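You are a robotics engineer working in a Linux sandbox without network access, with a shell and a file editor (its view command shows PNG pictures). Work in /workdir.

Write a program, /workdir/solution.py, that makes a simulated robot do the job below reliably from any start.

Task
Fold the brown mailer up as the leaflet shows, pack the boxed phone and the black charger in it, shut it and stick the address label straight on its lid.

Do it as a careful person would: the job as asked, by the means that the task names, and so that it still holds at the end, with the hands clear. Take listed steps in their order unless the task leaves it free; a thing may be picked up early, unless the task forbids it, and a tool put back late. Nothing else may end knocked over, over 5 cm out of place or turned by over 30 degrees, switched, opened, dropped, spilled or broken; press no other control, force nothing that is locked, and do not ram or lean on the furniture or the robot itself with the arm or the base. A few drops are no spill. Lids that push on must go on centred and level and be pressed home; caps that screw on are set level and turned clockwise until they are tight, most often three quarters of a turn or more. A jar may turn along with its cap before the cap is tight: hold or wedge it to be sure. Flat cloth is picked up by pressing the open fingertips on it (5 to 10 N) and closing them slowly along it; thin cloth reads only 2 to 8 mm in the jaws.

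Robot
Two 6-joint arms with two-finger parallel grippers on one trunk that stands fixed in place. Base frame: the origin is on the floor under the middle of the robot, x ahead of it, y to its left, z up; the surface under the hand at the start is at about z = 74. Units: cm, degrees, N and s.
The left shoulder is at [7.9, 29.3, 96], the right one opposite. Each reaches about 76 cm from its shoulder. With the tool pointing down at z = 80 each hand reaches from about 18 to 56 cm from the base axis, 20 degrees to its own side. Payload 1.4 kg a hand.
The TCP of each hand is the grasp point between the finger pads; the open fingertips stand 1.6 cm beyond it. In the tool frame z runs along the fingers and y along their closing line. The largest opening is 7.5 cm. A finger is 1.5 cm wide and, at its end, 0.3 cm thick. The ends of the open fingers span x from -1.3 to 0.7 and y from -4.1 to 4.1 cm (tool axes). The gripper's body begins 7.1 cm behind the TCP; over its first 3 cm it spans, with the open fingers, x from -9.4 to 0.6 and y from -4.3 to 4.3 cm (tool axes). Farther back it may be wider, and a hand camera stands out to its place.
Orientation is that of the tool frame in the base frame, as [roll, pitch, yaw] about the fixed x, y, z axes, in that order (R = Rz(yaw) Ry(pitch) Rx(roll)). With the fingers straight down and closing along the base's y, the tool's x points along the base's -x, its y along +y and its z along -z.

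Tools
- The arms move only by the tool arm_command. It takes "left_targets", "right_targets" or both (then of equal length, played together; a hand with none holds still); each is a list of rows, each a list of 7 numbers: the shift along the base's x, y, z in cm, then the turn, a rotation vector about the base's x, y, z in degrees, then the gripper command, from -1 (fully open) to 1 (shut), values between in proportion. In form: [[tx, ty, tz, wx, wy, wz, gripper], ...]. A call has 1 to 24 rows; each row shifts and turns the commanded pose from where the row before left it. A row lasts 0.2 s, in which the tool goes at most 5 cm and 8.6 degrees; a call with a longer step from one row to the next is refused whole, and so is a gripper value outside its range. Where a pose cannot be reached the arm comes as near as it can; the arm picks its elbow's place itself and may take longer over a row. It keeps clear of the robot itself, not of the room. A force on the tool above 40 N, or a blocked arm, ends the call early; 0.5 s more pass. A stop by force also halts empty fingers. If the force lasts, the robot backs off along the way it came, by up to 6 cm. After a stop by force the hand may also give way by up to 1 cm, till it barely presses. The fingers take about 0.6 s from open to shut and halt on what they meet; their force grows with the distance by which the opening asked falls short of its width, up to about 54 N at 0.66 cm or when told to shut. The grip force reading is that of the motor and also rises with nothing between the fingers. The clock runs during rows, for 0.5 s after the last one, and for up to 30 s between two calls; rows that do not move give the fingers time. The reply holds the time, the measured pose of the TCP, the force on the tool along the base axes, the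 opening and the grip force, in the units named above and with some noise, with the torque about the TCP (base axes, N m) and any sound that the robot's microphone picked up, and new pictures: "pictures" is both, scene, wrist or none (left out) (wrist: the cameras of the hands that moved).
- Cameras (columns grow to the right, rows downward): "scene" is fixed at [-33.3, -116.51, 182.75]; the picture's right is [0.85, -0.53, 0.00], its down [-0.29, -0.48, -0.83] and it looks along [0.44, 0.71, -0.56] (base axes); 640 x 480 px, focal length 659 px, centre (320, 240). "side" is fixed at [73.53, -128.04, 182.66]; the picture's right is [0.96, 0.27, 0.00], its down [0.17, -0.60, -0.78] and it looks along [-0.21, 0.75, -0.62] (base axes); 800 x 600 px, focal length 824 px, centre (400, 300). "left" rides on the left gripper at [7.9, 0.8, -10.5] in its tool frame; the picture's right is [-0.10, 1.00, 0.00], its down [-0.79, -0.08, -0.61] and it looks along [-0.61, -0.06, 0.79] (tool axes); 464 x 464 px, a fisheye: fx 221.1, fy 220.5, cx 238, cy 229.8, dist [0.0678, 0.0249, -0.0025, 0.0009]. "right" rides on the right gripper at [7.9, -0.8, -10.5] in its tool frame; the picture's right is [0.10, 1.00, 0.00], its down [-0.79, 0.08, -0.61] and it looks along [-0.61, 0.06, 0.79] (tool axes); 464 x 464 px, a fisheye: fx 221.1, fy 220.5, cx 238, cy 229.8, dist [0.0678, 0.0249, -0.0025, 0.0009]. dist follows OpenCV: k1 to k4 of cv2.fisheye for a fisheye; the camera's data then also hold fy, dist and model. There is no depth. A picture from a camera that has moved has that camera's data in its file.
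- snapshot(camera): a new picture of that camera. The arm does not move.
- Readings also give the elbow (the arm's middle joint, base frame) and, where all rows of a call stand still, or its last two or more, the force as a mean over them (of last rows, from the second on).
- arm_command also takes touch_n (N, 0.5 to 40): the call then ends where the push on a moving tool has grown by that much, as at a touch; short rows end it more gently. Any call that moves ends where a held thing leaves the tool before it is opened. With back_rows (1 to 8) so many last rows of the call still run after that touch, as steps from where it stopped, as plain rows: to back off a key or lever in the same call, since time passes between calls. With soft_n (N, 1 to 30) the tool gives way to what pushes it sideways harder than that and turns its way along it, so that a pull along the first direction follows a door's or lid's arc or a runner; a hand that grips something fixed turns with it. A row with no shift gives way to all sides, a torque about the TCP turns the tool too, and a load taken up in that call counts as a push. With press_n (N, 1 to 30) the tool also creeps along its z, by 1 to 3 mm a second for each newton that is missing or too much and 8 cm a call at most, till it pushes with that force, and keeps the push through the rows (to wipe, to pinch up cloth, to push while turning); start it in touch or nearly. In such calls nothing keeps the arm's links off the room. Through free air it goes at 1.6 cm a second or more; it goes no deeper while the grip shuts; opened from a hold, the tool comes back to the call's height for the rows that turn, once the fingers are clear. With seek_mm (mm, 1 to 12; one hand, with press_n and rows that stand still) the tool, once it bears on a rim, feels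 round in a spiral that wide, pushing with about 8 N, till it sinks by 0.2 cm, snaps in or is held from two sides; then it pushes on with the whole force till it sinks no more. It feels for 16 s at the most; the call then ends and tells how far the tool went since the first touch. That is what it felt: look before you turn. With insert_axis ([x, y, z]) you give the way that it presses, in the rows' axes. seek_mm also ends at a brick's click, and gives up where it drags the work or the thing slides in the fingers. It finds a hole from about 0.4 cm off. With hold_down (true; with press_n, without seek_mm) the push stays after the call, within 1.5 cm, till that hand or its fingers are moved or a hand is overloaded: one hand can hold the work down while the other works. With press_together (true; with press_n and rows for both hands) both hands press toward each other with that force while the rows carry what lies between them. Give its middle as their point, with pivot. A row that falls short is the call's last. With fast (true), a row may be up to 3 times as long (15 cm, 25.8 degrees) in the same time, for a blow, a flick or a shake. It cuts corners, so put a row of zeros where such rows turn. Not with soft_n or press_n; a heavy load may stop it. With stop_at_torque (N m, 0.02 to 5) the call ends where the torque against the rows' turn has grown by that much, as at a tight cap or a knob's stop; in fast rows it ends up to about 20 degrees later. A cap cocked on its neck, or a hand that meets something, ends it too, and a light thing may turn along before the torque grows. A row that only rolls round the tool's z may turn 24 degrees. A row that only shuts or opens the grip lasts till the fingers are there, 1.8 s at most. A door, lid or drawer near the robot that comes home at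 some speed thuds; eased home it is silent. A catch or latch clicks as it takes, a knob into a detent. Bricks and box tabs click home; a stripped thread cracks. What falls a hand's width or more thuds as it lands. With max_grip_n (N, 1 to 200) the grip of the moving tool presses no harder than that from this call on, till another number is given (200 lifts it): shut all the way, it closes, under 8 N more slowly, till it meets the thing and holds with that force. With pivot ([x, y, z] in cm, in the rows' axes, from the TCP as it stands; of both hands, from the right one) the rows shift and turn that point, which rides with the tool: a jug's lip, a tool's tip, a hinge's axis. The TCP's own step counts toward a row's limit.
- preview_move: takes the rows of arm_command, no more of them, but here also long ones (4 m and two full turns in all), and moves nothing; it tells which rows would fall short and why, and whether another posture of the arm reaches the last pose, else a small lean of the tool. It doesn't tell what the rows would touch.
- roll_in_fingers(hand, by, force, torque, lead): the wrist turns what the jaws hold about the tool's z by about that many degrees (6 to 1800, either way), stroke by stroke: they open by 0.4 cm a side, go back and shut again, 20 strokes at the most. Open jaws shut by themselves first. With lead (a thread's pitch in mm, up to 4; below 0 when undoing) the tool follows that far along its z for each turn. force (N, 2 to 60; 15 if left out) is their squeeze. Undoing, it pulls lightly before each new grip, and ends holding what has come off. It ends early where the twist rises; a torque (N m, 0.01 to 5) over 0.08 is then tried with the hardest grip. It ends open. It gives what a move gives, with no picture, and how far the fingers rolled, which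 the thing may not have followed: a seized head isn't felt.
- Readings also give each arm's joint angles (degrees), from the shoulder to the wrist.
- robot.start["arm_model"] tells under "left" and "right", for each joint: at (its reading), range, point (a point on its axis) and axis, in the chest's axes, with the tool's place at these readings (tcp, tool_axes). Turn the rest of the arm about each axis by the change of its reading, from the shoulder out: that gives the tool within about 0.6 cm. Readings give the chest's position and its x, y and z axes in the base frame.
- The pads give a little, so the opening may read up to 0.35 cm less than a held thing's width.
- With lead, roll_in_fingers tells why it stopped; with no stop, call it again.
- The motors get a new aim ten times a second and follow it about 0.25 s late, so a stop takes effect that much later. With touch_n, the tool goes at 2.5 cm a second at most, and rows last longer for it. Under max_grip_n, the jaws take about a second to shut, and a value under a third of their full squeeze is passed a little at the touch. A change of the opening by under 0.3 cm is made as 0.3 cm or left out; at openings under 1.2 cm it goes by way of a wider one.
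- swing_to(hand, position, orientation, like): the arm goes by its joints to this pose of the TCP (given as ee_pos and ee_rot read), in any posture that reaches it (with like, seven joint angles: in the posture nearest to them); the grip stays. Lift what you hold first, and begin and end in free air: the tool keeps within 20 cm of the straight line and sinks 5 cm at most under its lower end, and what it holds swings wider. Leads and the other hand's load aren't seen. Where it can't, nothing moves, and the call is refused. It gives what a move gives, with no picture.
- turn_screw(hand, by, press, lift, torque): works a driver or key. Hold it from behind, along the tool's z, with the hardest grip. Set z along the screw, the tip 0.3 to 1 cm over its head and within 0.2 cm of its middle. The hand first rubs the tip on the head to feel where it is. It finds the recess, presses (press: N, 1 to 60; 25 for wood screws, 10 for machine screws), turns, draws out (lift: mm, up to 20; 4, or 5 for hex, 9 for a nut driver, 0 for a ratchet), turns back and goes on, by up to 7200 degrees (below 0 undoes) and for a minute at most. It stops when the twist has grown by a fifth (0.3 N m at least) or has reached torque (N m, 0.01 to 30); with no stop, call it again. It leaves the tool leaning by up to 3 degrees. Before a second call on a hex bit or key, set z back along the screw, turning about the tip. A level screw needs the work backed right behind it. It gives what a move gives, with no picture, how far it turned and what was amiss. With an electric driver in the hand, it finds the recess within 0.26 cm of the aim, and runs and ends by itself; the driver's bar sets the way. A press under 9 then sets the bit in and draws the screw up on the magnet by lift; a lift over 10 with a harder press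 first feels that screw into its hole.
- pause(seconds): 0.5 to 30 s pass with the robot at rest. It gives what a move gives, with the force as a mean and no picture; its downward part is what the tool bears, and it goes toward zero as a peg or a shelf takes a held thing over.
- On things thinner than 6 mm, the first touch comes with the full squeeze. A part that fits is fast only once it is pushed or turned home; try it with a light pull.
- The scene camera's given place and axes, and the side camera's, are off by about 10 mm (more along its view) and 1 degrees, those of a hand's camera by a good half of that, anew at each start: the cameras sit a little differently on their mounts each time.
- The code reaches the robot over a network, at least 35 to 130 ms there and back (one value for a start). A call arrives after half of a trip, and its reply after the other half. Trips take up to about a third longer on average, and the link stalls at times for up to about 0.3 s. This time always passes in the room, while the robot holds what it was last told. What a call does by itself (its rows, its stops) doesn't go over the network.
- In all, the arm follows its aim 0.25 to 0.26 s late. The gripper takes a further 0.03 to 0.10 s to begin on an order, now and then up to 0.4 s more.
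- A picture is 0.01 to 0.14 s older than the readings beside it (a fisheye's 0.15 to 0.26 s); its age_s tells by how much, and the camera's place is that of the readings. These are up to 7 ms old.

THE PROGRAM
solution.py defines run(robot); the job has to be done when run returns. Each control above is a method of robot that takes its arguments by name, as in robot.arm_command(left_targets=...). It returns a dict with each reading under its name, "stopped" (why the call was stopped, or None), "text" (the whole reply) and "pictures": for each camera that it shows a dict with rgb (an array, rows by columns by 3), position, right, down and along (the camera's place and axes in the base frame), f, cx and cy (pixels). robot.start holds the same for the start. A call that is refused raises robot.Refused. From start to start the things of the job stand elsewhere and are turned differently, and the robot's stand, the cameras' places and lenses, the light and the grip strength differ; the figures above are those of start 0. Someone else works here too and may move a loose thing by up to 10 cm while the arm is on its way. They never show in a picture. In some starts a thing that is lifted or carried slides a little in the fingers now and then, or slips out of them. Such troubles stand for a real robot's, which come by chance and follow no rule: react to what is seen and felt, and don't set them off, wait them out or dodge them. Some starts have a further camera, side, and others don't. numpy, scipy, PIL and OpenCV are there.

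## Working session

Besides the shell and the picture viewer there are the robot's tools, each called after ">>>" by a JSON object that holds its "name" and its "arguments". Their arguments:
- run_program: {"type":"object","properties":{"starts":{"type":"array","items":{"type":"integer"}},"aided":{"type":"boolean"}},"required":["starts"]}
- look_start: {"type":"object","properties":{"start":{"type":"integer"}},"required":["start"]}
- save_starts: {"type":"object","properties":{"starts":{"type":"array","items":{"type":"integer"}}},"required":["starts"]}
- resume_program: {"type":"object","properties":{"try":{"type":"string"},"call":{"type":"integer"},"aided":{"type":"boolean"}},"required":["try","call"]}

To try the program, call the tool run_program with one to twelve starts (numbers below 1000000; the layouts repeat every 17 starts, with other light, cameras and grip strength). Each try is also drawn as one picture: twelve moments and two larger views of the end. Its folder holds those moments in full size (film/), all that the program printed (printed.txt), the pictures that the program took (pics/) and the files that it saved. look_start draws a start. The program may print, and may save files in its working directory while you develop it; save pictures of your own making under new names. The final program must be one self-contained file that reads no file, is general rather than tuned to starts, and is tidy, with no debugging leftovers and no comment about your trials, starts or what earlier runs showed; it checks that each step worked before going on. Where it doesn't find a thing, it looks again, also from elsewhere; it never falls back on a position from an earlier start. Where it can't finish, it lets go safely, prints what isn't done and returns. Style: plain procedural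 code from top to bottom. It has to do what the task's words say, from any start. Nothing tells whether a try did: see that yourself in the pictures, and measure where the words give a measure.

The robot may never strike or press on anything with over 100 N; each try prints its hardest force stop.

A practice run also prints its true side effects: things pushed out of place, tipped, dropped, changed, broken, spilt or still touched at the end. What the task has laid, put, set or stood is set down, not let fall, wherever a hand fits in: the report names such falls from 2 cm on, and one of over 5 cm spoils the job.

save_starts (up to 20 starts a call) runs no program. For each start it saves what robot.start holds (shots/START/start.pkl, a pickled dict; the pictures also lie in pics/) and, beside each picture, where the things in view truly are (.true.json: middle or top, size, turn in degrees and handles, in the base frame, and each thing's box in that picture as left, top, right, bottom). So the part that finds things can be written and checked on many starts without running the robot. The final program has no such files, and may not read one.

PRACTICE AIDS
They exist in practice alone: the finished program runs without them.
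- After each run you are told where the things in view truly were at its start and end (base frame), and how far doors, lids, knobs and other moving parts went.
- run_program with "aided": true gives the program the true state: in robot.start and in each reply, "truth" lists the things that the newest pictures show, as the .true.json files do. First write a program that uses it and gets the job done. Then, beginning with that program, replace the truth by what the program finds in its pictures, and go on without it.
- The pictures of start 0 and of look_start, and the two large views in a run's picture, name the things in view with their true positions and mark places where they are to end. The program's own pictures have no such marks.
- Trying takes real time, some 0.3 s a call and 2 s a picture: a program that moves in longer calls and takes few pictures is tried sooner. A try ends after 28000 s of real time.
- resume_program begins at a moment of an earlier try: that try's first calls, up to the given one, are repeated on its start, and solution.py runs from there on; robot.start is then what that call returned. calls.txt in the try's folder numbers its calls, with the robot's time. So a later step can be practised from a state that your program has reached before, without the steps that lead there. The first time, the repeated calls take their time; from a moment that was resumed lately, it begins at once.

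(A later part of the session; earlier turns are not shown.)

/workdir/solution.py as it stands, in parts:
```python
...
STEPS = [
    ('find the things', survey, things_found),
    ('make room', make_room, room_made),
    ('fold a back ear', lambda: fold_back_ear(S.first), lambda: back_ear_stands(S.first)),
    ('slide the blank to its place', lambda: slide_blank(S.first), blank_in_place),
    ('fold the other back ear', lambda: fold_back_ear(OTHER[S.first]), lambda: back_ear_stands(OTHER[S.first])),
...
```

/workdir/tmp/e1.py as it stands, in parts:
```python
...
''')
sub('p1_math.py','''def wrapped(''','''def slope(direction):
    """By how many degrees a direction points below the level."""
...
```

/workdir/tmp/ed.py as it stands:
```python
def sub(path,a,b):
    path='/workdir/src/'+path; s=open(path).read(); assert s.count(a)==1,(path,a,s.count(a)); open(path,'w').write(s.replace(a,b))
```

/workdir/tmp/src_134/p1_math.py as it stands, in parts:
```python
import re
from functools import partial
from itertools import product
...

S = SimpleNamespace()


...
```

```bash
cd /workdir; cat src/p3b_find.py src/p4_calib.py
```

```text
from p3_see import *


# ---------------------------------------------------------------- finding things

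SIZE = {'phone': vec(13.2, 5.8, 1.7), 'charger': vec(4.75, 3.8, 2.1), 'label': vec(9.2, 9.6, 0)}
SURE = {'phone': 0.58, 'charger': 0.48, 'label': 0.45}  # the least score of a true sight
FEEDER_TOP = 7.5
LEVEL = vec(1, 1, 1e-3, 1e-3, 1e-3, 1)  # times a slack: what a thing that lies flat is free to do


def lying(x, y, yaw, height=0.):
    return SimpleNamespace(origin=vec(x, y, TABLE + height), axes=rot_z(yaw), folds={})


def from_above(view, image, height, cell):
    return sample((image * view.open).astype(np.float32), project(view, table_grid(height, cell)))


def patches(view):
    """How much each pixel looks like anything but wood, card or the blue mat; like white; like black."""
    light, brown, green = view.tones.transpose(2, 0, 1)
    mat = ramp(green, -0.42, -0.5) * ramp(brown, -0.9, -1.1)
    foreign = np.maximum(ramp(brown, -0.15, -0.3), ramp(light, -0.7, -0.9)) * (1 - mat)
    white = ramp(light - 1.5 * brown, 0.45, 0.8) * ramp(light, -0.45, -0.3) * (1 - mat)
    return foreign, white, foreign * ramp(light, -0.15, -0.35)


def likely_places(view, images, stencils, height, cell, yaws, count=1):
    """The best few places (score, x, y, yaw) at each yaw for stencils laid over images seen from above."""
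    grid, maps = table_grid(height, cell), [from_above(view, image, height, cell) for image in images]
    cells = np.stack(np.mgrid[-32:33, -32:33], -1) * cell
    places = []
    for yaw in yaws:
        score = sum(cv2.filter2D(layer, -1, stencil.astype(np.float32), borderType=cv2.BORDER_CONSTANT)
                    for layer, stencil in zip(maps, stencils(cells @ rot_z(yaw)[:2, :2])))
        for _ in range(count):
            row, column = np.unravel_index(score.argmax(), score.shape)
            places.append((score[row, column], *grid[row, column, :2], yaw))
            cv2.circle(score, (int(column), int(row)), int(6 / cell), -9, -1)
    return sorted(places, reverse=True)


def blank_guesses(view):
    """Places where the table shows a patch of the blank's shape that is less brown than the wood."""
    def stencils(cells):
        inside = (panel_at(cells) >= 0).astype(np.float32)
        return inside - cv2.GaussianBlur(inside, (0, 0), 2.5), -0.02 * inside

    brown = view.tones[..., 1]
    images = np.clip(-0.1 - brown, -0.1, 0.1) * (brown > -0.33) * view.clear, (brown < -0.33) * view.clear
    return [lying(*place[1:]) for place in likely_places(view, images, stencils, CARD, 1., range(-180, 180, 6))[:5]]


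def box_corners(size):
    return np.array([(x, y, z) for x in (-0.5, 0.5) for y in (-0.5, 0.5) for z in (0, 1)]) * size


def fit_outline(view, patch, corners, thing, slack, widths=(6, 3, 2, 1.5)):
    """Lays the outline of a convex thing on that of a patch, which may be a little too fat or thin."""
    origin, axes, total = thing.origin, thing.axes, np.zeros(7)
    for width in widths:
        points = origin + corners @ axes.T
        hull = points[cv2.convexHull(project(view, points).astype(np.float32), returnPoints=False).ravel()]
        edges = np.roll(hull, -1, 0) - hull
        points = (hull[:, None] + edges[:, None] * np.linspace(0.15, 0.85, 6)[:, None]).reshape(-1, 3)
        normals, offsets, strength, weight = edge_marks(
            view, points, np.repeat(edges / 14, 6, 0), int(2.2 * width + 2.5), patch)
        J, offsets = np.c_[pose_jacobian(view, points, normals, origin), np.ones(len(points))], offsets - total[6]
        step, _ = pull_to_edges(J, offsets, strength, np.diag(np.r_[slack, 1] ** -2.), -total, [width] * 5)
        origin, axes, total = origin + step[:3], rot(step[3:6]) @ axes, total + step
    return SimpleNamespace(origin=origin, axes=axes, seen=weight.mean(),
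                           match=weight @ support(offsets, strength, 1.5) / (weight.sum() + 1e-9))


def find(name, view):
    """The phone, the charger or the label on its feeder, with a score that is near 1 for a good sight.
    The label's x axis points away from the robot, to the end that sticks on the feeder."""
    size, (foreign, white, black) = SIZE[name], patches(view)

    def stencils(cells):
        outside = (abs(cells) - size[:2] / 2).max(-1) - size[2] / 2
        inside, around = outside < -size[2] / 2, (outside > 0.7) & (outside < 2.7)
        return inside / inside.sum(), around / around.sum()

    unshaded = ramp(view.tones[..., 1], -0.15, -0.3)
    images, outlines, turns = {
        'phone': ((white, -foreign), (foreign,), (0,)),
        'charger': ((black, -unshaded * (0.45 + black)), (foreign, foreign * unshaded), range(0, 180, 30)),
        'label': ((white, np.minimum(black, 0.7) - 2 * white - 0.3), (white,), (0,))}[name]
    foot = FEEDER_TOP if name == 'label' else 0
    places, found = likely_places(view, images, stencils, foot + size[2] * 0.7, 0.5, range(-90, 90, 6), 3), []
    while places and len(found) < 3:
        score, x, y, yaw = places[0]
        places = [place for place in places if np.hypot(place[1] - x, place[2] - y) > 5]
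        guesses = [lying(x, y, wrapped(yaw + turn, 90 if name == 'label' else 180), foot) for turn in turns]
        thing = max((fit_outline(view, patch, box_corners(size), guess, LEVEL * vec(2, 2, 1, 1, 1, 15))
                     for patch, guess in product(outlines, guesses)), key=lambda fit: fit.match)
        thing.score = min(score / 0.7, 1) * thing.match * min(thing.seen / 0.45, 1)
        found.append(thing)
    return max(found, key=lambda thing: thing.score)
from p3b_find import *


# ---------------------------------------------------------------- calibration
# The readings miss the true pose by degrees. The fingers, seen by their own camera, give the camera's
# mount; the flat blank, seen from several postures, gives the offsets of the joints.

ERROR_SLACK = vec(1, 1.3, 1.3, 3.5, 1.4, 3, 0.45, 0.2, 0.2, 0.6, 0.6, 0.6, 0.5, 0.5, 0.5)
VIEW_SLACK = vec(0.15, 0.15, 0.15, 0.3, 0.3, 0.3)
FINGER_Z = vec(0.6, 0, -0.6, -1.2, -2.1, -2.8, -3.5, -4.2, -4.9)
FINGER_THICK = vec(0.23, 0.33, 0.44, 0.55, 0.83, 1.12, 1.41, 1.71, 1.99)


def camera_pose(view, error):
    p, R = corrected(view.hand, view.joints, *view.tool, error)
    return p + R @ (view.mount[0] + error[9:12]), R @ rot(error[12:]) @ view.mount[1]


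def photograph(hand):
    view = make_view(S.robot.snapshot(camera=hand)['pictures'][hand])
    p, R = view.tool = read_pose(hand)
    view.hand, view.joints, view.opening = hand, read_joints(hand), read_opening(hand)
    view.mount = R.T @ (view.position - p), R.T @ view.axes
    view.position, view.axes = camera_pose(view, S.error[hand])
    y, z = np.mgrid[-7:7:0.08, -17:1.8:0.08]
    beyond = abs(y) - view.opening / 2
    finger = (beyond > -0.25 + 0.1 * np.minimum(z, 0)) & (beyond < 0.75 - 0.35 * z)
    own = np.where(z > -5.2, finger, abs(y) < max(4.8, 2.7 + view.opening / 2))
    faces = [np.c_[np.full(own.sum(), 0.78), y[own], z[own]]]
    x, z = np.mgrid[-9.4:0.8:0.08, -7:1.7:0.08]
    pad = x > 1.15 * (z - TIP) - 1.3
    faces += [np.c_[x[pad], np.full(pad.sum(), side * view.opening / 2), z[pad]] for side in (1, -1)]
    p, R = true_pose(hand)
    pixels = project(view, p + np.concatenate(faces) @ R.T)
    covered = np.zeros_like(view.open)
    covered[tuple(np.clip(pixels[:, ::-1].round().astype(int), 0, np.array(covered.shape) - 1).T)] = 1
    view.open *= 1 - cv2.dilate(covered, disc(2))
    view.clear *= view.open
    return view


def finger_marks(view, mount, reach):
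    """Edges near the fingers' outline, in a picture whose camera is `mount` off its given place."""
    view = SimpleNamespace(**{**vars(view), 'clear': np.ones_like(view.clear),
                              'position': view.mount[0] + mount[:3], 'axes': rot(mount[3:]) @ view.mount[1]})
    pieces = []
    for sign in (1, -1):
        for z, thick, taper in zip(FINGER_Z, FINGER_THICK, np.gradient(FINGER_THICK, FINGER_Z)):
            pieces.append(((0.78, sign * (view.opening / 2 + thick), z), (0, sign * taper / 4, 0.25), (0, sign, 0)))
        pieces.append(((0.78, sign * (view.opening / 2 + 0.07), 1.1), (0, 0.15, 0), (0, 0, 1)))
    points, halves, outward = (np.array(column, float) for column in zip(*pieces))
    normals, offsets, strength, _ = edge_marks(view, points, halves, reach)
    pixels = project(view, points)
    light = sample(view.tones, pixels[:, None] + normals[:, None] * np.arange(-reach - 2, reach + 3)[:, None])[..., 0]
    outward = np.sign(np.sum((project(view, points + 0.1 * outward) - pixels) * normals, 1))
    brightening = (light[:, 4:] - light[:, :-4]) * outward[:, None]
    J = -pose_jacobian(view, points, normals, view.position)
    return J, offsets, strength * np.clip(2 * brightening - 0.3, 0, 1)


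def fit_mount(views):
    """The camera's true place on the hand, from pictures of the open and the shut fingers."""
    mount, information = np.zeros(6), np.diag(ERROR_SLACK[9:] ** -2.)
    for reach, width, last in ((32, 14, 4), (12, 5, 2), (6, 2, 0.8), (3, 0.8, 0.5)):
        J, offsets, strength = map(np.concatenate, zip(*[finger_marks(view, mount, reach) for view in views]))
        step, firmness = pull_to_edges(J, offsets, strength, information, -mount, np.geomspace(width, last, 8))
        mount += step
    spread = np.linalg.inv(firmness) + np.diag(vec(0.05, 0.05, 0.05, 0.2, 0.2, 0.2) ** 2)
    if support(offsets, strength).mean() < 0.5:
        mount, spread = np.zeros(6), np.diag(ERROR_SLACK[9:] ** 2)
    return mount, np.linalg.inv(np.linalg.cholesky(spread))


def sight_blank(view):
    """Records where the camera stood as seen from the flat blank, and updates the calibration."""
    def best(guesses):
        still, loose = np.full(6, 1e-3), vec(2, 2, 2, 5, 5, 5)
        fit, cameras = max((fit_mailer([view], guess, still, loose, reach=22) for guess in guesses),
                           key=lambda result: result[0].score)
        return fit_mailer(cameras, fit, still, loose, reach=6)

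    fit, (camera,) = best([S.mailer])
    if fit.match < 0.6:
        fit, (camera,) = best([S.mailer] + blank_guesses(view))
    if fit.match < 0.52 or fit.seen < 60:
        return
    turn = view.axes @ camera.axes.T
    place = vec(*(view.position + turn @ (fit.origin - camera.position))[:2], heading(turn @ fit.axes))
    if not S.places or np.linalg.norm((place - S.places[-1]) * (1, 1, 0.5)) > 2 + 6 / len(S.sightings):
        S.places.append(place)
    own = np.kron(np.eye(2), camera.axes)
    spread = own.T @ np.linalg.inv(fit.firmness)[6:, 6:] @ own + np.diag(VIEW_SLACK ** 2) / 2
    S.sightings.append(SimpleNamespace(
        hand=view.hand, joints=view.joints, tool=view.tool, mount=view.mount, place=len(S.places) - 1,
        position=fit.axes.T @ (camera.position - fit.origin), axes=fit.axes.T @ camera.axes,
        weight=np.linalg.inv(np.linalg.cholesky(spread))))
    solve_calibration()


def solve_calibration():
    """Fits the arms' errors and the blank's places to all sightings so far."""
    def misfit(sighting, values):
        position, axes = camera_pose(sighting, values[:15])
        blank = lying(*values[15:])
        seen = blank.axes @ sighting.axes
        return sighting.weight @ np.r_[(position - blank.origin - blank.axes @ sighting.position) @ seen,
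                                       rotvec(seen.T @ axes)]

    x = np.concatenate([S.error[hand] for hand in HANDS] + S.places)
    prior, expected = np.eye(len(x)) * 1e-3, x.copy()
    for k, hand in enumerate(HANDS):
        mount, weight = S.mount[hand]
        own = slice(15 * k, 15 * k + 15)
        prior[own, own] = np.diag(np.r_[ERROR_SLACK[:9] ** -2., np.zeros(6)])
        prior[own, own][9:, 9:] = weight.T @ weight
        expected[own] = np.r_[np.zeros(9), mount]
    for round_ in range(5):
        firmness, pull = prior.copy(), prior @ (expected - x)
        for sighting in S.sightings:
            index = np.r_[15 * HANDS.index(sighting.hand) + np.arange(15), 30 + 3 * sighting.place + np.arange(3)]
            miss = misfit(sighting, x[index])
            J = np.stack([misfit(sighting, x[index] + 0.01 * e) - miss for e in np.eye(18)], 1) * 100
            trust = 1 / (1 + miss @ miss / 25) if round_ > 1 else 1
            firmness[np.ix_(index, index)] += trust * J.T @ J
            pull[index] -= trust * J.T @ miss
        x = x + np.linalg.solve(firmness, pull)
    S.error = {'left': x[:15], 'right': x[15:30]}
    S.places = list(x[30:].reshape(-1, 3))
    S.mailer = lying(*S.places[-1])
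```

```bash
cd /workdir/tmp; python - <<'E'
from ed import sub
sub('p1_math.py', """import re
from functools""", '''"""Folds the mailer, packs the phone and the charger in it, shuts it and labels its lid.

The hand cameras calibrate the arms on the flat blank and then follow its pose and folds. The job is
the list STEPS at the end: each step is checked in new pictures, and done again if it did not work.
Units are cm, degrees and N.
"""
import re
from functools''')
sub('p1_math.py', """S = SimpleNamespace()
""", """S = SimpleNamespace()  # the robot, its last readings and what is known of the things
""")
E
cd ..; python build.py; awk 'length>120' solution.py | wc -l; python -m pyflakes solution.py 2>&1 | head; python - <<'E'
import ast,re
src=open('/workdir/solution.py').read(); t=ast.parse(src)
names=[n.name for n in t.body if isinstance(n,(ast.FunctionDef,ast.ClassDef))]
for n in t.body:
    if isinstance(n,ast.Assign):
        for x in ast.walk(n.targets[0]):
            if isinstance(x,ast.Name): names.append(x.id)
for n in names:
    if len(re.findall(r'\b'+n+r'\b',src))<2: print('unused',n)
print('dups',{n for n in names if names.count(n)>1})
print(re.findall(r'open\(|truth|pickle|import .*',src))
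E
grep -n "print(" solution.py; cp solution.py tmp/built_140.py; python -c "import solution"
```

```text
1936 lines
0
python3.13: No module named pyflakes
dups set()
['import re', 'import partial', 'import product', 'import SimpleNamespace', 'import cv2', 'import numpy as np']
1913:        print(f'Trouble trying to {name}: {trouble}')
1930:            print('Not done:', '; '.join(name for name, _, _ in STEPS[index:]))
1935:        print('The mailer is packed, shut and labelled.')
```

>>> {"name": "run_program", "arguments": {"starts": [188,189,190,191,192,193,194,196,197,198,200,202]}}

```text
start 188: the program ran to its end; ended at 841 s after 499 calls; force stops 0; side effects: none; picture: runs/140_start188/film.png
truly, at the start (base frame, cm): brown mailer middle [42.8, -1.6, 74.1], turned -113.0 degrees; boxed phone middle [70.6, -26.2, 74.8], turned -13.0 degrees; brown mailer inside top [43.2, -1.8, 74.3], turned -113.0 degrees; black charger middle [51.1, -29.2, 75.0], turned -120.0 degrees; address label middle [57.8, 30.5, 81.5], turned -52.0 degrees; brown mailer left front ear middle [39.7, 12.7, 74.1], turned to -0.0 degrees (shut 90.0, open 0.0); brown mailer front wall middle [34.9, 1.8, 74.1], turned to 0.0 degrees (shut 90.0, open 0.0); brown mailer left outer wall middle [48.0, 10.4, 74.1], turned to -0.0 degrees (shut 90.0, open 0.0); brown mailer left wall top middle [49.4, 13.7, 74.1], turned to 0.0 degrees (shut 90.0, open 0.0); brown mailer right front ear middle [30.3, -9.2, 74.1], turned to -0.0 degrees (shut 90.0, open 0.0); brown mailer left inner wall middle [50.8, 16.9, 74.1], turned to 0.0 degrees (shut 90.0, open 0.0); key mat middle [51.9, -64.5, 78.7], turned -90.0 degrees; inner frame middle [54.7, -64.5, 78.1],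 turned -90.0 degrees; brown mailer left back ear middle [55.4, 5.9, 74.1], turned to 0.0 degrees (shut 90.0, open 0.0); brown mailer back wall middle [50.8, -5.1, 74.1], turned to -0.0 degrees (shut 90.0, open 0.0); front cover middle [54.8, -64.5, 78.2], turned -90.0 degrees
truly, at the end (base frame, cm): brown mailer middle [44.8, 1.4, 74.1], turned -131.0 degrees; boxed phone middle [45.6, 1.4, 75.1], turned 50.0 degrees; brown mailer inside top [45.1, 1.1, 74.3], turned -131.0 degrees; black charger middle [44.4, 1.1, 77.0], turned -133.0 degrees; address label middle [44.2, 0.8, 80.6], turned -131.0 degrees; brown mailer left front ear middle [48.7, 10.6, 77.3], turned to 89.5 degrees (shut 90.0, open 0.0); brown mailer left wall top middle [51.0, 8.6, 80.7], turned to 80.6 degrees (shut 90.0, open 0.0); label feeder middle [60.7, 32.7, 77.7], turned -52.0 degrees; brown mailer right wall top middle [38.6, -5.9, 80.7], turned to 81.4 degrees (shut 90.0, open 0.0); brown mailer right back ear middle [40.9, -7.8, 77.2], turned to 89.5 degrees (shut 90.0, open 0.0); brown mailer left outer wall middle [51.2, 8.8, 77.4], turned to 89.6 degrees (shut 90.0, open 0.0); brown mailer left lid wing middle [50.6, 7.8, 78.0], turned to 91.7 degrees (shut 90.0, open 0.0); brown mailer front wall middle [40.7, 4.9, 77.4], turned to 89.3 degrees (shut 90.0, open 0.0); brown mailer left inner wall middle [50.8, 8.3, 77.6], turned to 98.7 degrees (shut 90.0, open 0.0); brown mailer tuck flap middle [40.9, 4.7, 77.3], turned to 88.1 degrees (shut 90.0, open 0.0); brown mailer right outer wall middle [38.4, -6.1, 77.4], turned to 89.6 degrees (shut 90.0, open 0.0)
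truly, parts that move: brown mailer left front ear turns from 90 (shut) to 0 (open) degrees: -0 at the start, -40.7 to 172.1 on the way, 89.5 at the end; brown mailer front wall turns from 90 (shut) to 0 (open) degrees: 0 at the start, 0 to 150.5 on the way, 89.3 at the end; brown mailer left outer wall turns from 90 (shut) to 0 (open) degrees: -0 at the start, -0 to 90.4 on the way, 89.6 at the end; brown mailer left wall top turns from 90 (shut) to 0 (open) degrees: 0 at the start, -0.1 to 98.8 on the way, 80.6 at the end; brown mailer right front ear turns from 90 (shut) to 0 (open) degrees: -0 at the start, -40.7 to 172.1 on the way, 89.5 at the end; brown mailer left inner wall turns from 90 (shut) to 0 (open) degrees: 0 at the start, 0 to 108.6 on the way, 98.7 at the end; brown mailer left back ear turns from 90 (shut) to 0 (open) degrees: 0 at the start, 0 to 172 on the way, 89.5 at the end; brown mailer back wall turns from 90 (shut) to 0 (open) degrees: -0 at the start, -0 to 91.2 on the way, 91.1 at the end
Trouble trying to lift the front wall: stopped in row 2 (left hand): the arm was blocked (hand on something outside); the commanded pose is now the measured one
The mailer is packed, shut and labelled.

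start 189: the program ran to its end; ended at 856 s after 499 calls; force stops 0; side effects: none; picture: runs/140_start189/film.png
truly, at the start (base frame, cm): brown mailer middle [29.8, 4.7, 74.1], turned -93.0 degrees; boxed phone middle [43.1, -32.0, 74.8], turned 93.0 degrees; brown mailer inside top [30.2, 4.7, 74.3], turned -93.0 degrees; black charger middle [24.7, -30.6, 75.0], turned 38.0 degrees; address label middle [39.6, 27.2, 81.5], turned -55.0 degrees; brown mailer right inner wall middle [28.8, -15.5, 74.1], turned to 0.0 degrees (shut 90.0, open 0.0); brown mailer back wall middle [38.4, 4.3, 74.1], turned to -0.0 degrees (shut 90.0, open 0.0); brown mailer right wall top middle [29.0, -12.0, 74.1], turned to 0.0 degrees (shut 90.0, open 0.0); brown mailer right back ear middle [37.7, -7.6, 74.1], turned to 0.0 degrees (shut 90.0, open 0.0); brown mailer left outer wall middle [30.4, 17.8, 74.1], turned to -0.0 degrees (shut 90.0, open 0.0); brown mailer right outer wall middle [29.2, -8.4, 74.1], turned to -0.0 degrees (shut 90.0, open 0.0); brown mailer left back ear middle [38.8, 16.2, 74.1], turned to 0.0 degrees (shut 90.0, open 0.0); brown mailer front wall middle [21.1, 5.1, 74.1], turned to 0.0 degrees (shut 90.0, open 0.0); brown mailer left wall top middle [30.5, 21.4, 74.1], turned to 0.0 degrees (shut 90.0, open 0.0); brown mailer left front ear middle [21.8, 17.0, 74.1], turned to -0.0 degrees (shut 90.0, open 0.0); brown mailer lid middle [46.9, 3.9, 74.1], turned to -0.0 degrees (shut 90.0, open 0.0)
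truly, at the end (base frame, cm): brown mailer middle [43.2, -3.4, 74.1], turned -129.0 degrees; boxed phone middle [43.6, -3.7, 75.1], turned 51.0 degrees; brown mailer inside top [43.5, -3.6, 74.3], turned -129.0 degrees; black charger middle [44.3, -2.9, 77.0], turned 48.0 degrees; address label middle [42.5, -4.0, 80.6], turned -128.0 degrees; label feeder middle [42.6, 29.3, 77.7], turned -55.0 degrees; brown mailer right wall top middle [37.1, -10.7, 80.7], turned to 80.8 degrees (shut 90.0, open 0.0); brown mailer right back ear middle [39.4, -12.6, 77.2], turned to 89.5 degrees (shut 90.0, open 0.0); brown mailer right outer wall middle [36.9, -11.0, 77.4], turned to 89.6 degrees (shut 90.0, open 0.0); brown mailer right lid wing middle [37.8, -10.1, 78.0], turned to 92.6 degrees (shut 90.0, open 0.0); brown mailer right inner wall middle [37.4, -10.4, 77.6], turned to 98.5 degrees (shut 90.0, open 0.0); brown mailer lid middle [43.2, -3.4, 80.4], turned to 91.4 degrees (shut 90.0, open 0.0); brown mailer left front ear middle [46.9, 5.9, 77.3], turned to 89.5 degrees (shut 90.0, open 0.0); brown mailer back wall middle [47.3, -6.8, 77.4], turned to 91.1 degrees (shut 90.0, open 0.0); brown mailer left wall top middle [49.2, 4.0, 80.7], turned to 80.5 degrees (shut 90.0, open 0.0); brown mailer left outer wall middle [49.4, 4.2, 77.4], turned to 89.6 degrees (shut 90.0, open 0.0)
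truly, parts that move: brown mailer right inner wall turns from 90 (shut) to 0 (open) degrees: 0 at the start, 0 to 110.7 on the way, 98.5 at the end; brown mailer back wall turns from 90 (shut) to 0 (open) degrees: -0 at the start, -0.7 to 91.2 on the way, 91.1 at the end; brown mailer right wall top turns from 90 (shut) to 0 (open) degrees: 0 at the start, -0.1 to 97.7 on the way, 80.8 at the end; brown mailer right back ear turns from 90 (shut) to 0 (open) degrees: 0 at the start, 0 to 172 on the way, 89.5 at the end; brown mailer left outer wall turns from 90 (shut) to 0 (open) degrees: -0 at the start, -0.1 to 90.4 on the way, 89.6 at the end; brown mailer right outer wall turns from 90 (shut) to 0 (open) degrees: -0 at the start, -1 to 90.4 on the way, 89.6 at the end; brown mailer left back ear turns from 90 (shut) to 0 (open) degrees: 0 at the start, 0 to 172 on the way, 89.5 at the end; brown mailer front wall turns from 90 (shut) to 0 (open) degrees: 0 at the start, 0 to 160.6 on the way, 89.3 at the end
The mailer is packed, shut and labelled.

start 190: the program ran to its end; ended at 831 s after 499 calls; force stops 0; side effects: none; picture: runs/140_start190/film.png
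truly, at the start (base frame, cm): brown mailer middle [29.4, 2.7, 74.1], turned -102.0 degrees; boxed phone middle [33.7, -42.2, 75.0], turned -68.0 degrees; brown mailer inside top [29.8, 2.6, 74.3], turned -102.0 degrees; black charger middle [33.6, -27.9, 75.0], turned 81.0 degrees; address label middle [50.4, 32.7, 81.5], turned -66.0 degrees; brown mailer front wall middle [21.0, 4.5, 74.1], turned to 0.0 degrees (shut 90.0, open 0.0); brown mailer right inner wall middle [25.2, -17.0, 74.1], turned to 0.0 degrees (shut 90.0, open 0.0); brown mailer right back ear middle [35.2, -10.7, 74.1], turned to 0.0 degrees (shut 90.0, open 0.0); brown mailer right wall top middle [25.9, -13.6, 74.1], turned to 0.0 degrees (shut 90.0, open 0.0); brown mailer left front ear middle [23.5, 16.1, 74.1], turned to -0.0 degrees (shut 90.0, open 0.0); brown mailer back wall middle [37.9, 0.9, 74.1], turned to -0.0 degrees (shut 90.0, open 0.0); brown mailer left outer wall middle [32.1, 15.5, 74.1], turned to -0.0 degrees (shut 90.0, open 0.0); brown mailer right outer wall middle [26.7, -10.1, 74.1], turned to -0.0 degrees (shut 90.0, open 0.0); brown mailer right lid wing middle [43.9, -11.7, 74.1], turned to 0.0 degrees (shut 90.0, open 0.0); brown mailer right front ear middle [18.6, -7.1, 74.1], turned to -0.0 degrees (shut 90.0, open 0.0); brown mailer left wall top middle [32.9, 19.0, 74.1], turned to 0.0 degrees (shut 90.0, open 0.0)
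truly, at the end (base frame, cm): brown mailer middle [43.1, 2.2, 74.1], turned -130.0 degrees; boxed phone middle [43.7, 2.3, 75.1], turned 51.0 degrees; black charger middle [43.6, 2.4, 77.0], turned 49.0 degrees; address label middle [42.6, 1.3, 80.6], turned -130.0 degrees; label feeder middle [53.8, 34.2, 77.7], turned -66.0 degrees; brown mailer left front ear middle [46.8, 11.5, 77.3], turned to 89.5 degrees (shut 90.0, open 0.0); brown mailer left wall top middle [49.2, 9.6, 80.7], turned to 80.5 degrees (shut 90.0, open 0.0); brown mailer right wall top middle [37.1, -5.1, 80.7], turned to 82.0 degrees (shut 90.0, open 0.0); brown mailer right back ear middle [39.3, -7.0, 77.2], turned to 89.5 degrees (shut 90.0, open 0.0); brown mailer left outer wall middle [49.4, 9.8, 77.4], turned to 89.6 degrees (shut 90.0, open 0.0); brown mailer front wall middle [38.9, 5.7, 77.4], turned to 89.3 degrees (shut 90.0, open 0.0); brown mailer left lid wing middle [48.7, 8.8, 78.0], turned to 92.6 degrees (shut 90.0, open 0.0); brown mailer left inner wall middle [48.9, 9.3, 77.6], turned to 98.7 degrees (shut 90.0, open 0.0); brown mailer tuck flap middle [39.1, 5.5, 77.3], turned to 88.1 degrees (shut 90.0, open 0.0); brown mailer right outer wall middle [36.8, -5.4, 77.4], turned to 89.6 degrees (shut 90.0, open 0.0); brown mailer right inner wall middle [37.3, -4.8, 77.5], turned to 97.3 degrees (shut 90.0, open 0.0)
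truly, parts that move: brown mailer front wall turns from 90 (shut) to 0 (open) degrees: 0 at the start, 0 to 160.7 on the way, 89.3 at the end; brown mailer right inner wall turns from 90 (shut) to 0 (open) degrees: 0 at the start, 0 to 105.9 on the way, 97.3 at the end; brown mailer right back ear turns from 90 (shut) to 0 (open) degrees: 0 at the start, 0 to 172 on the way, 89.5 at the end; brown mailer right wall top turns from 90 (shut) to 0 (open) degrees: 0 at the start, 0 to 97.8 on the way, 82 at the end; brown mailer left front ear turns from 90 (shut) to 0 (open) degrees: -0 at the start, -76.3 to 172.1 on the way, 89.5 at the end; brown mailer back wall turns from 90 (shut) to 0 (open) degrees: -0 at the start, -0.1 to 91.2 on the way, 91.1 at the end; brown mailer left outer wall turns from 90 (shut) to 0 (open) degrees: -0 at the start, -0.1 to 90.4 on the way, 89.6 at the end; brown mailer right outer wall turns from 90 (shut) to 0 (open) degrees: -0 at the start, -0.9 to 90.4 on the way, 89.6 at the end
The mailer is packed, shut and labelled.

start 191: the program ran to its end; ended at 863 s after 513 calls; force stops 1, the hardest at 40 N; side effects: none; picture: runs/140_start191/film.png
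truly, at the start (base frame, cm): brown mailer middle [25.9, 9.7, 74.1], turned -110.0 degrees; boxed phone middle [54.1, -16.9, 74.8], turned 173.0 degrees; brown mailer inside top [26.3, 9.6, 74.3], turned -110.0 degrees; black charger middle [34.3, -19.4, 75.0], turned 178.0 degrees; address label middle [46.2, 37.6, 81.5], turned -73.0 degrees; key mat middle [36.9, -54.5, 78.7], turned -90.0 degrees; inner frame middle [39.8, -54.5, 78.1], turned -90.0 degrees; front cover middle [39.8, -54.5, 78.2], turned -90.0 degrees; phone body middle [39.8, -54.5, 77.4], turned -90.0 degrees; brown mailer left wall top middle [31.5, 25.4, 74.1], turned to 0.0 degrees (shut 90.0, open 0.0); brown mailer left outer wall middle [30.3, 22.1, 74.1], turned to -0.0 degrees (shut 90.0, open 0.0); brown mailer left inner wall middle [32.7, 28.8, 74.1], turned to 0.0 degrees (shut 90.0, open 0.0); new display middle [42.8, -54.5, 77.9], turned -90.0 degrees; brown mailer left back ear middle [37.9, 18.1, 74.1], turned to 0.0 degrees (shut 90.0, open 0.0); brown mailer left front ear middle [21.9, 23.8, 74.1], turned to -0.0 degrees (shut 90.0, open 0.0); brown mailer left lid wing middle [45.8, 14.4, 74.1], turned to 0.0 degrees (shut 90.0, open 0.0)
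truly, at the end (base frame, cm): brown mailer middle [44.7, 2.3, 74.1], turned -128.0 degrees; boxed phone middle [45.5, 2.1, 75.1], turned -128.0 degrees; brown mailer inside top [45.0, 2.1, 74.3], turned -128.0 degrees; black charger middle [44.9, 1.6, 77.0], turned -127.0 degrees; address label middle [44.3, 1.5, 80.6], turned -127.0 degrees; label feeder middle [49.7, 38.7, 77.7], turned -73.0 degrees; brown mailer left front ear middle [48.2, 11.7, 77.3], turned to 89.5 degrees (shut 90.0, open 0.0); brown mailer left wall top middle [50.6, 9.8, 80.7], turned to 80.7 degrees (shut 90.0, open 0.0); key mat middle [36.9, -54.5, 78.7], turned -90.0 degrees; front cover middle [39.8, -54.5, 78.2], turned -90.0 degrees; inner frame middle [39.8, -54.5, 78.1], turned -90.0 degrees; brown mailer right wall top middle [38.8, -5.2, 80.7], turned to 81.5 degrees (shut 90.0, open 0.0); phone body middle [39.8, -54.5, 77.4], turned -90.0 degrees; new display middle [42.8, -54.5, 77.9], turned -90.0 degrees; brown mailer left outer wall middle [50.8, 10.0, 77.4], turned to 89.6 degrees (shut 90.0, open 0.0); brown mailer left lid wing middle [50.2, 9.0, 78.0], turned to 91.6 degrees (shut 90.0, open 0.0)
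truly, parts that move: brown mailer left wall top turns from 90 (shut) to 0 (open) degrees: 0 at the start, 0 to 98.9 on the way, 80.7 at the end; brown mailer left outer wall turns from 90 (shut) to 0 (open) degrees: -0 at the start, -0.5 to 90.4 on the way, 89.6 at the end; brown mailer left inner wall turns from 90 (shut) to 0 (open) degrees: 0 at the start, 0 to 107.2 on the way, 98.6 at the end; brown mailer left back ear turns from 90 (shut) to 0 (open) degrees: 0 at the start, 0 to 172 on the way, 89.5 at the end; brown mailer left front ear turns from 90 (shut) to 0 (open) degrees: -0 at the start, -75.9 to 172.1 on the way, 89.5 at the end; brown mailer left lid wing turns from 90 (shut) to 0 (open) degrees: 0 at the start, 0 to 172 on the way, 91.6 at the end; brown mailer back wall turns from 90 (shut) to 0 (open) degrees: -0 at the start, -0.2 to 91.2 on the way, 91.1 at the end; brown mailer right lid wing turns from 90 (shut) to 0 (open) degrees: 0 at the start, 0 to 172 on the way, 91.8 at the end
Trouble trying to make room: the charger is not in the fingers
Trouble trying to press the label on straight: stopped in row 10 (right hand): the force on the tool passed its limit at 40 N (the readings are from after the stop); the commanded pose is now the measured one
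The mailer is packed, shut and labelled.

start 192: the program ran to its end; ended at 807 s after 474 calls; force stops 0; side effects: none; picture: runs/140_start192/film.png
truly, at the start (base frame, cm): brown mailer middle [27.6, 0.3, 74.1], turned -62.0 degrees; boxed phone middle [51.7, -22.3, 74.8], turned -48.0 degrees; brown mailer inside top [28.0, 0.5, 74.3], turned -62.0 degrees; black charger middle [30.5, -30.1, 75.0], turned -158.0 degrees; address label middle [37.4, 39.1, 81.5], turned -80.0 degrees; brown mailer left back ear middle [29.6, 14.7, 74.1], turned to 0.0 degrees (shut 90.0, open 0.0); brown mailer back wall middle [35.3, 4.3, 74.1], turned to -0.0 degrees (shut 90.0, open 0.0); brown mailer left lid wing middle [37.6, 18.1, 74.1], turned to 0.0 degrees (shut 90.0, open 0.0); brown mailer left outer wall middle [21.5, 11.8, 74.1], turned to -0.0 degrees (shut 90.0, open 0.0); brown mailer lid middle [42.8, 8.3, 74.1], turned to -0.0 degrees (shut 90.0, open 0.0); brown mailer left wall top middle [19.8, 15.0, 74.1], turned to 0.0 degrees (shut 90.0, open 0.0); brown mailer left inner wall middle [18.2, 18.1, 74.1], turned to 0.0 degrees (shut 90.0, open 0.0); brown mailer right front ear middle [25.6, -14.2, 74.1], turned to -0.0 degrees (shut 90.0, open 0.0); brown mailer left front ear middle [14.5, 6.8, 74.1], turned to -0.0 degrees (shut 90.0, open 0.0); brown mailer tuck flap middle [50.0, 12.1, 74.1], turned to -0.0 degrees (shut 90.0, open 0.0); brown mailer right wall top middle [35.4, -14.5, 74.1], turned to 0.0 degrees (shut 90.0, open 0.0)
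truly, at the end (base frame, cm): brown mailer middle [42.5, 1.9, 74.1], turned -129.0 degrees; boxed phone middle [43.3, 2.1, 75.1], turned 51.0 degrees; brown mailer inside top [42.8, 1.6, 74.3], turned -129.0 degrees; address label middle [41.9, 1.1, 80.6], turned -128.0 degrees; label feeder middle [41.0, 39.7, 77.7], turned -80.0 degrees; brown mailer left wall top middle [48.6, 9.2, 80.7], turned to 80.4 degrees (shut 90.0, open 0.0); brown mailer right wall top middle [36.5, -5.5, 80.7], turned to 81.6 degrees (shut 90.0, open 0.0); brown mailer left outer wall middle [48.8, 9.5, 77.4], turned to 89.7 degrees (shut 90.0, open 0.0); brown mailer left lid wing middle [48.1, 8.4, 78.0], turned to 92.6 degrees (shut 90.0, open 0.0); brown mailer right back ear middle [38.8, -7.3, 77.2], turned to 89.5 degrees (shut 90.0, open 0.0); brown mailer left inner wall middle [48.3, 8.9, 77.6], turned to 98.9 degrees (shut 90.0, open 0.0); brown mailer front wall middle [38.3, 5.3, 77.4], turned to 89.3 degrees (shut 90.0, open 0.0); brown mailer tuck flap middle [38.6, 5.2, 77.3], turned to 88.2 degrees (shut 90.0, open 0.0); brown mailer right outer wall middle [36.3, -5.7, 77.4], turned to 89.6 degrees (shut 90.0, open 0.0); brown mailer right inner wall middle [36.7, -5.2, 77.6], turned to 97.7 degrees (shut 90.0, open 0.0); brown mailer right lid wing middle [37.2, -4.8, 78.0], turned to 93.0 degrees (shut 90.0, open 0.0)
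truly, parts that move: brown mailer left back ear turns from 90 (shut) to 0 (open) degrees: 0 at the start, 0 to 172 on the way, 89.5 at the end; brown mailer back wall turns from 90 (shut) to 0 (open) degrees: -0 at the start, -0.3 to 91.2 on the way, 91.1 at the end; brown mailer left lid wing turns from 90 (shut) to 0 (open) degrees: 0 at the start, 0 to 172 on the way, 92.6 at the end; brown mailer left outer wall turns from 90 (shut) to 0 (open) degrees: -0 at the start, -0.1 to 90.4 on the way, 89.7 at the end; brown mailer lid turns from 90 (shut) to 0 (open) degrees: -0 at the start, -3.2 to 91.4 on the way, 91.4 at the end; brown mailer left wall top turns from 90 (shut) to 0 (open) degrees: 0 at the start, 0 to 99.2 on the way, 80.4 at the end; brown mailer left inner wall turns from 90 (shut) to 0 (open) degrees: 0 at the start, 0 to 111.3 on the way, 98.9 at the end; brown mailer right front ear turns from 90 (shut) to 0 (open) degrees: -0 at the start, -76.5 to 172 on the way, 89.5 at the end
The mailer is packed, shut and labelled.

start 193: the program ran to its end; ended at 813 s after 472 calls; force stops 0; side effects: none; picture: runs/140_start193/film.png
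truly, at the start (base frame, cm): brown mailer middle [24.9, -1.6, 74.1], turned -82.0 degrees; boxed phone middle [51.1, -33.2, 74.8], turned -70.0 degrees; brown mailer inside top [25.3, -1.6, 74.3], turned -82.0 degrees; black charger middle [33.5, -37.3, 75.0], turned -143.0 degrees; address label middle [44.1, 31.4, 81.5], turned -76.0 degrees; brown mailer left outer wall middle [23.0, 11.3, 74.1], turned to -0.0 degrees (shut 90.0, open 0.0); brown mailer left back ear middle [31.6, 11.4, 74.1], turned to 0.0 degrees (shut 90.0, open 0.0); brown mailer back wall middle [33.5, -0.4, 74.1], turned to -0.0 degrees (shut 90.0, open 0.0); brown mailer left wall top middle [22.5, 14.9, 74.1], turned to 0.0 degrees (shut 90.0, open 0.0); brown mailer left front ear middle [14.8, 8.9, 74.1], turned to -0.0 degrees (shut 90.0, open 0.0); brown mailer front wall middle [16.4, -2.8, 74.1], turned to -0.0 degrees (shut 90.0, open 0.0); brown mailer left inner wall middle [22.0, 18.4, 74.1], turned to 0.0 degrees (shut 90.0, open 0.0); brown mailer left lid wing middle [40.3, 11.8, 74.1], turned to 0.0 degrees (shut 90.0, open 0.0); brown mailer lid middle [41.9, 0.8, 74.1], turned to -0.0 degrees (shut 90.0, open 0.0); brown mailer right back ear middle [35.0, -12.2, 74.1], turned to 0.0 degrees (shut 90.0, open 0.0); brown mailer right outer wall middle [26.8, -14.6, 74.1], turned to -0.0 degrees (shut 90.0, open 0.0)
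truly, at the end (base frame, cm): brown mailer middle [45.0, 1.8, 74.1], turned -128.0 degrees; boxed phone middle [45.9, 2.0, 75.1], turned -128.0 degrees; brown mailer inside top [45.3, 1.6, 74.3], turned -128.0 degrees; black charger middle [44.6, 1.4, 77.0], turned -130.0 degrees; address label middle [44.3, 1.1, 80.6], turned -127.0 degrees; label feeder middle [47.7, 32.3, 77.7], turned -76.0 degrees; brown mailer left wall top middle [50.8, 9.3, 80.7], turned to 80.2 degrees (shut 90.0, open 0.0); brown mailer right wall top middle [39.1, -5.7, 80.7], turned to 82.1 degrees (shut 90.0, open 0.0); brown mailer right outer wall middle [38.9, -5.9, 77.4], turned to 89.6 degrees (shut 90.0, open 0.0); brown mailer left outer wall middle [51.0, 9.6, 77.4], turned to 89.7 degrees (shut 90.0, open 0.0); brown mailer left inner wall middle [50.6, 9.0, 77.6], turned to 99.1 degrees (shut 90.0, open 0.0); brown mailer left lid wing middle [50.4, 8.5, 78.0], turned to 92.4 degrees (shut 90.0, open 0.0); brown mailer front wall middle [40.7, 5.2, 77.4], turned to 89.3 degrees (shut 90.0, open 0.0); brown mailer right inner wall middle [39.3, -5.4, 77.5], turned to 97.2 degrees (shut 90.0, open 0.0); brown mailer tuck flap middle [40.9, 5.0, 77.3], turned to 88.2 degrees (shut 90.0, open 0.0); brown mailer right front ear middle [36.7, -3.8, 77.3], turned to 89.5 degrees (shut 90.0, open 0.0)
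truly, parts that move: brown mailer left outer wall turns from 90 (shut) to 0 (open) degrees: -0 at the start, -0.6 to 90.4 on the way, 89.7 at the end; brown mailer left back ear turns from 90 (shut) to 0 (open) degrees: 0 at the start, 0 to 172 on the way, 89.5 at the end; brown mailer back wall turns from 90 (shut) to 0 (open) degrees: -0 at the start, -0.4 to 91.2 on the way, 91.1 at the end; brown mailer left wall top turns from 90 (shut) to 0 (open) degrees: 0 at the start, 0 to 98.9 on the way, 80.2 at the end; brown mailer left front ear turns from 90 (shut) to 0 (open) degrees: -0 at the start, -76.2 to 172.1 on the way, 89.5 at the end; brown mailer front wall turns from 90 (shut) to 0 (open) degrees: -0 at the start, -0 to 160.7 on the way, 89.3 at the end; brown mailer left inner wall turns from 90 (shut) to 0 (open) degrees: 0 at the start, 0 to 111.5 on the way, 99.1 at the end; brown mailer left lid wing turns from 90 (shut) to 0 (open) degrees: 0 at the start, 0 to 172 on the way, 92.4 at the end
The mailer is packed, shut and labelled.

start 194: the program ran to its end; ended at 867 s after 505 calls; force stops 0; side effects: none; picture: runs/140_start194/film.png
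truly, at the start (base frame, cm): brown mailer middle [28.9, 8.1, 74.1], turned -71.0 degrees; boxed phone middle [52.7, -14.1, 74.8], turned 10.0 degrees; brown mailer inside top [29.3, 8.3, 74.3], turned -71.0 degrees; black charger middle [28.2, -22.0, 75.0], turned 24.0 degrees; address label middle [35.3, 43.9, 81.5], turned -55.0 degrees; brown mailer right wall top middle [34.3, -7.7, 74.1], turned to 0.0 degrees (shut 90.0, open 0.0); brown mailer right inner wall middle [35.5, -11.0, 74.1], turned to 0.0 degrees (shut 90.0, open 0.0); brown mailer right outer wall middle [33.2, -4.3, 74.1], turned to -0.0 degrees (shut 90.0, open 0.0); brown mailer right front ear middle [24.7, -5.9, 74.1], turned to -0.0 degrees (shut 90.0, open 0.0); brown mailer right back ear middle [40.8, -0.3, 74.1], turned to 0.0 degrees (shut 90.0, open 0.0); brown mailer left outer wall middle [24.7, 20.5, 74.1], turned to -0.0 degrees (shut 90.0, open 0.0); brown mailer left back ear middle [33.1, 22.1, 74.1], turned to 0.0 degrees (shut 90.0, open 0.0); brown mailer left wall top middle [23.5, 23.9, 74.1], turned to 0.0 degrees (shut 90.0, open 0.0); brown mailer back wall middle [37.1, 10.9, 74.1], turned to -0.0 degrees (shut 90.0, open 0.0); brown mailer left front ear middle [17.0, 16.6, 74.1], turned to -0.0 degrees (shut 90.0, open 0.0); brown mailer left inner wall middle [22.4, 27.2, 74.1], turned to 0.0 degrees (shut 90.0, open 0.0)
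truly, at the end (base frame, cm): brown mailer middle [45.1, 3.3, 74.1], turned -127.0 degrees; boxed phone middle [45.9, 3.2, 75.1], turned 52.0 degrees; black charger middle [45.7, 3.6, 77.0], turned 52.0 degrees; address label middle [44.4, 2.7, 80.6], turned -127.0 degrees; label feeder middle [38.3, 46.0, 77.7], turned -55.0 degrees; brown mailer left front ear middle [48.5, 12.7, 77.3], turned to 89.5 degrees (shut 90.0, open 0.0); brown mailer left wall top middle [50.9, 10.9, 80.7], turned to 80.3 degrees (shut 90.0, open 0.0); key mat middle [36.9, -54.5, 78.7], turned -90.0 degrees; front cover middle [39.8, -54.5, 78.2], turned -90.0 degrees; brown mailer right wall top middle [39.3, -4.2, 80.7], turned to 82.5 degrees (shut 90.0, open 0.0); inner frame middle [39.7, -54.5, 78.1], turned -90.0 degrees; brown mailer left outer wall middle [51.1, 11.2, 77.4], turned to 89.7 degrees (shut 90.0, open 0.0); brown mailer left lid wing middle [50.5, 10.1, 78.0], turned to 92.0 degrees (shut 90.0, open 0.0); brown mailer left inner wall middle [50.7, 10.6, 77.6], turned to 99.0 degrees (shut 90.0, open 0.0); brown mailer front wall middle [40.8, 6.6, 77.4], turned to 89.3 degrees (shut 90.0, open 0.0); new display middle [42.8, -54.5, 77.9], turned -90.0 degrees
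truly, parts that move: brown mailer right wall top turns from 90 (shut) to 0 (open) degrees: 0 at the start, -0.2 to 99 on the way, 82.5 at the end; brown mailer right inner wall turns from 90 (shut) to 0 (open) degrees: 0 at the start, -0.1 to 104.7 on the way, 96.8 at the end; brown mailer right outer wall turns from 90 (shut) to 0 (open) degrees: -0 at the start, -1.2 to 90.4 on the way, 89.6 at the end; brown mailer right front ear turns from 90 (shut) to 0 (open) degrees: -0 at the start, -77 to 172.1 on the way, 89.9 at the end; brown mailer right back ear turns from 90 (shut) to 0 (open) degrees: 0 at the start, 0 to 172 on the way, 89.5 at the end; brown mailer left outer wall turns from 90 (shut) to 0 (open) degrees: -0 at the start, -0.1 to 90.4 on the way, 89.7 at the end; brown mailer left back ear turns from 90 (shut) to 0 (open) degrees: 0 at the start, 0 to 172 on the way, 89.5 at the end; brown mailer left wall top turns from 90 (shut) to 0 (open) degrees: 0 at the start, 0 to 98.9 on the way, 80.3 at the end
The mailer is packed, shut and labelled.

start 196: the program ran to its end; ended at 878 s after 497 calls; force stops 0; side effects: none; picture: runs/140_start196/film.png
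truly, at the start (base frame, cm): brown mailer middle [25.6, 4.2, 74.1], turned -85.0 degrees; boxed phone middle [53.4, -25.4, 74.8], turned 119.0 degrees; brown mailer inside top [26.0, 4.2, 74.3], turned -85.0 degrees; black charger middle [33.8, -31.7, 75.0], turned 63.0 degrees; address label middle [48.0, 37.7, 81.5], turned -119.0 degrees; brown mailer left back ear middle [33.1, 16.7, 74.1], turned to 0.0 degrees (shut 90.0, open 0.0); brown mailer right wall top middle [27.0, -12.4, 74.1], turned to 0.0 degrees (shut 90.0, open 0.0); brown mailer left outer wall middle [24.5, 17.2, 74.1], turned to -0.0 degrees (shut 90.0, open 0.0); brown mailer right outer wall middle [26.7, -8.9, 74.1], turned to -0.0 degrees (shut 90.0, open 0.0); brown mailer right inner wall middle [27.2, -16.0, 74.1], turned to 0.0 degrees (shut 90.0, open 0.0); brown mailer right back ear middle [35.0, -7.0, 74.1], turned to 0.0 degrees (shut 90.0, open 0.0); brown mailer left wall top middle [24.3, 20.8, 74.1], turned to 0.0 degrees (shut 90.0, open 0.0); brown mailer left inner wall middle [24.0, 24.3, 74.1], turned to 0.0 degrees (shut 90.0, open 0.0); brown mailer back wall middle [34.2, 4.9, 74.1], turned to -0.0 degrees (shut 90.0, open 0.0); brown mailer left lid wing middle [41.8, 16.6, 74.1], turned to 0.0 degrees (shut 90.0, open 0.0); brown mailer left front ear middle [16.2, 15.3, 74.1], turned to -0.0 degrees (shut 90.0, open 0.0)
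truly, at the end (base frame, cm): brown mailer middle [44.4, 3.1, 74.1], turned -142.0 degrees; boxed phone middle [45.1, 2.7, 75.1], turned -141.0 degrees; brown mailer inside top [44.6, 2.8, 74.3], turned -142.0 degrees; black charger middle [45.5, 3.9, 77.0], turned 37.0 degrees; address label middle [43.6, 2.7, 80.6], turned -142.0 degrees; label feeder middle [51.3, 35.9, 77.7], turned -119.0 degrees; brown mailer front wall middle [41.0, 7.4, 77.4], turned to 89.3 degrees (shut 90.0, open 0.0); brown mailer left front ear middle [50.0, 11.4, 77.3], turned to 89.5 degrees (shut 90.0, open 0.0); brown mailer tuck flap middle [41.2, 7.2, 77.3], turned to 88.2 degrees (shut 90.0, open 0.0); brown mailer left wall top middle [51.9, 9.0, 80.7], turned to 80.3 degrees (shut 90.0, open 0.0); brown mailer right back ear middle [38.7, -5.0, 77.2], turned to 89.5 degrees (shut 90.0, open 0.0); brown mailer right wall top middle [36.9, -2.7, 80.7], turned to 80.9 degrees (shut 90.0, open 0.0); brown mailer left lid wing middle [51.3, 8.3, 78.0], turned to 92.7 degrees (shut 90.0, open 0.0); brown mailer left inner wall middle [51.6, 8.7, 77.6], turned to 99.0 degrees (shut 90.0, open 0.0); brown mailer left outer wall middle [52.2, 9.2, 77.4], turned to 89.6 degrees (shut 90.0, open 0.0); brown mailer lid middle [44.4, 3.1, 80.4], turned to 91.4 degrees (shut 90.0, open 0.0)
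truly, parts that move: brown mailer left back ear turns from 90 (shut) to 0 (open) degrees: 0 at the start, 0 to 172 on the way, 89.5 at the end; brown mailer right wall top turns from 90 (shut) to 0 (open) degrees: 0 at the start, 0 to 97.8 on the way, 80.9 at the end; brown mailer left outer wall turns from 90 (shut) to 0 (open) degrees: -0 at the start, -0.3 to 90.4 on the way, 89.6 at the end; brown mailer right outer wall turns from 90 (shut) to 0 (open) degrees: -0 at the start, -0.6 to 90.4 on the way, 89.6 at the end; brown mailer right inner wall turns from 90 (shut) to 0 (open) degrees: 0 at the start, 0 to 110.3 on the way, 98.4 at the end; brown mailer right back ear turns from 90 (shut) to 0 (open) degrees: 0 at the start, 0 to 172 on the way, 89.5 at the end; brown mailer left wall top turns from 90 (shut) to 0 (open) degrees: 0 at the start, 0 to 98.6 on the way, 80.3 at the end; brown mailer left inner wall turns from 90 (shut) to 0 (open) degrees: 0 at the start, 0 to 111.1 on the way, 99 at the end
The mailer is packed, shut and labelled.

start 197: the program ran to its end; ended at 842 s after 466 calls; force stops 0; side effects: none; picture: runs/140_start197/film.png
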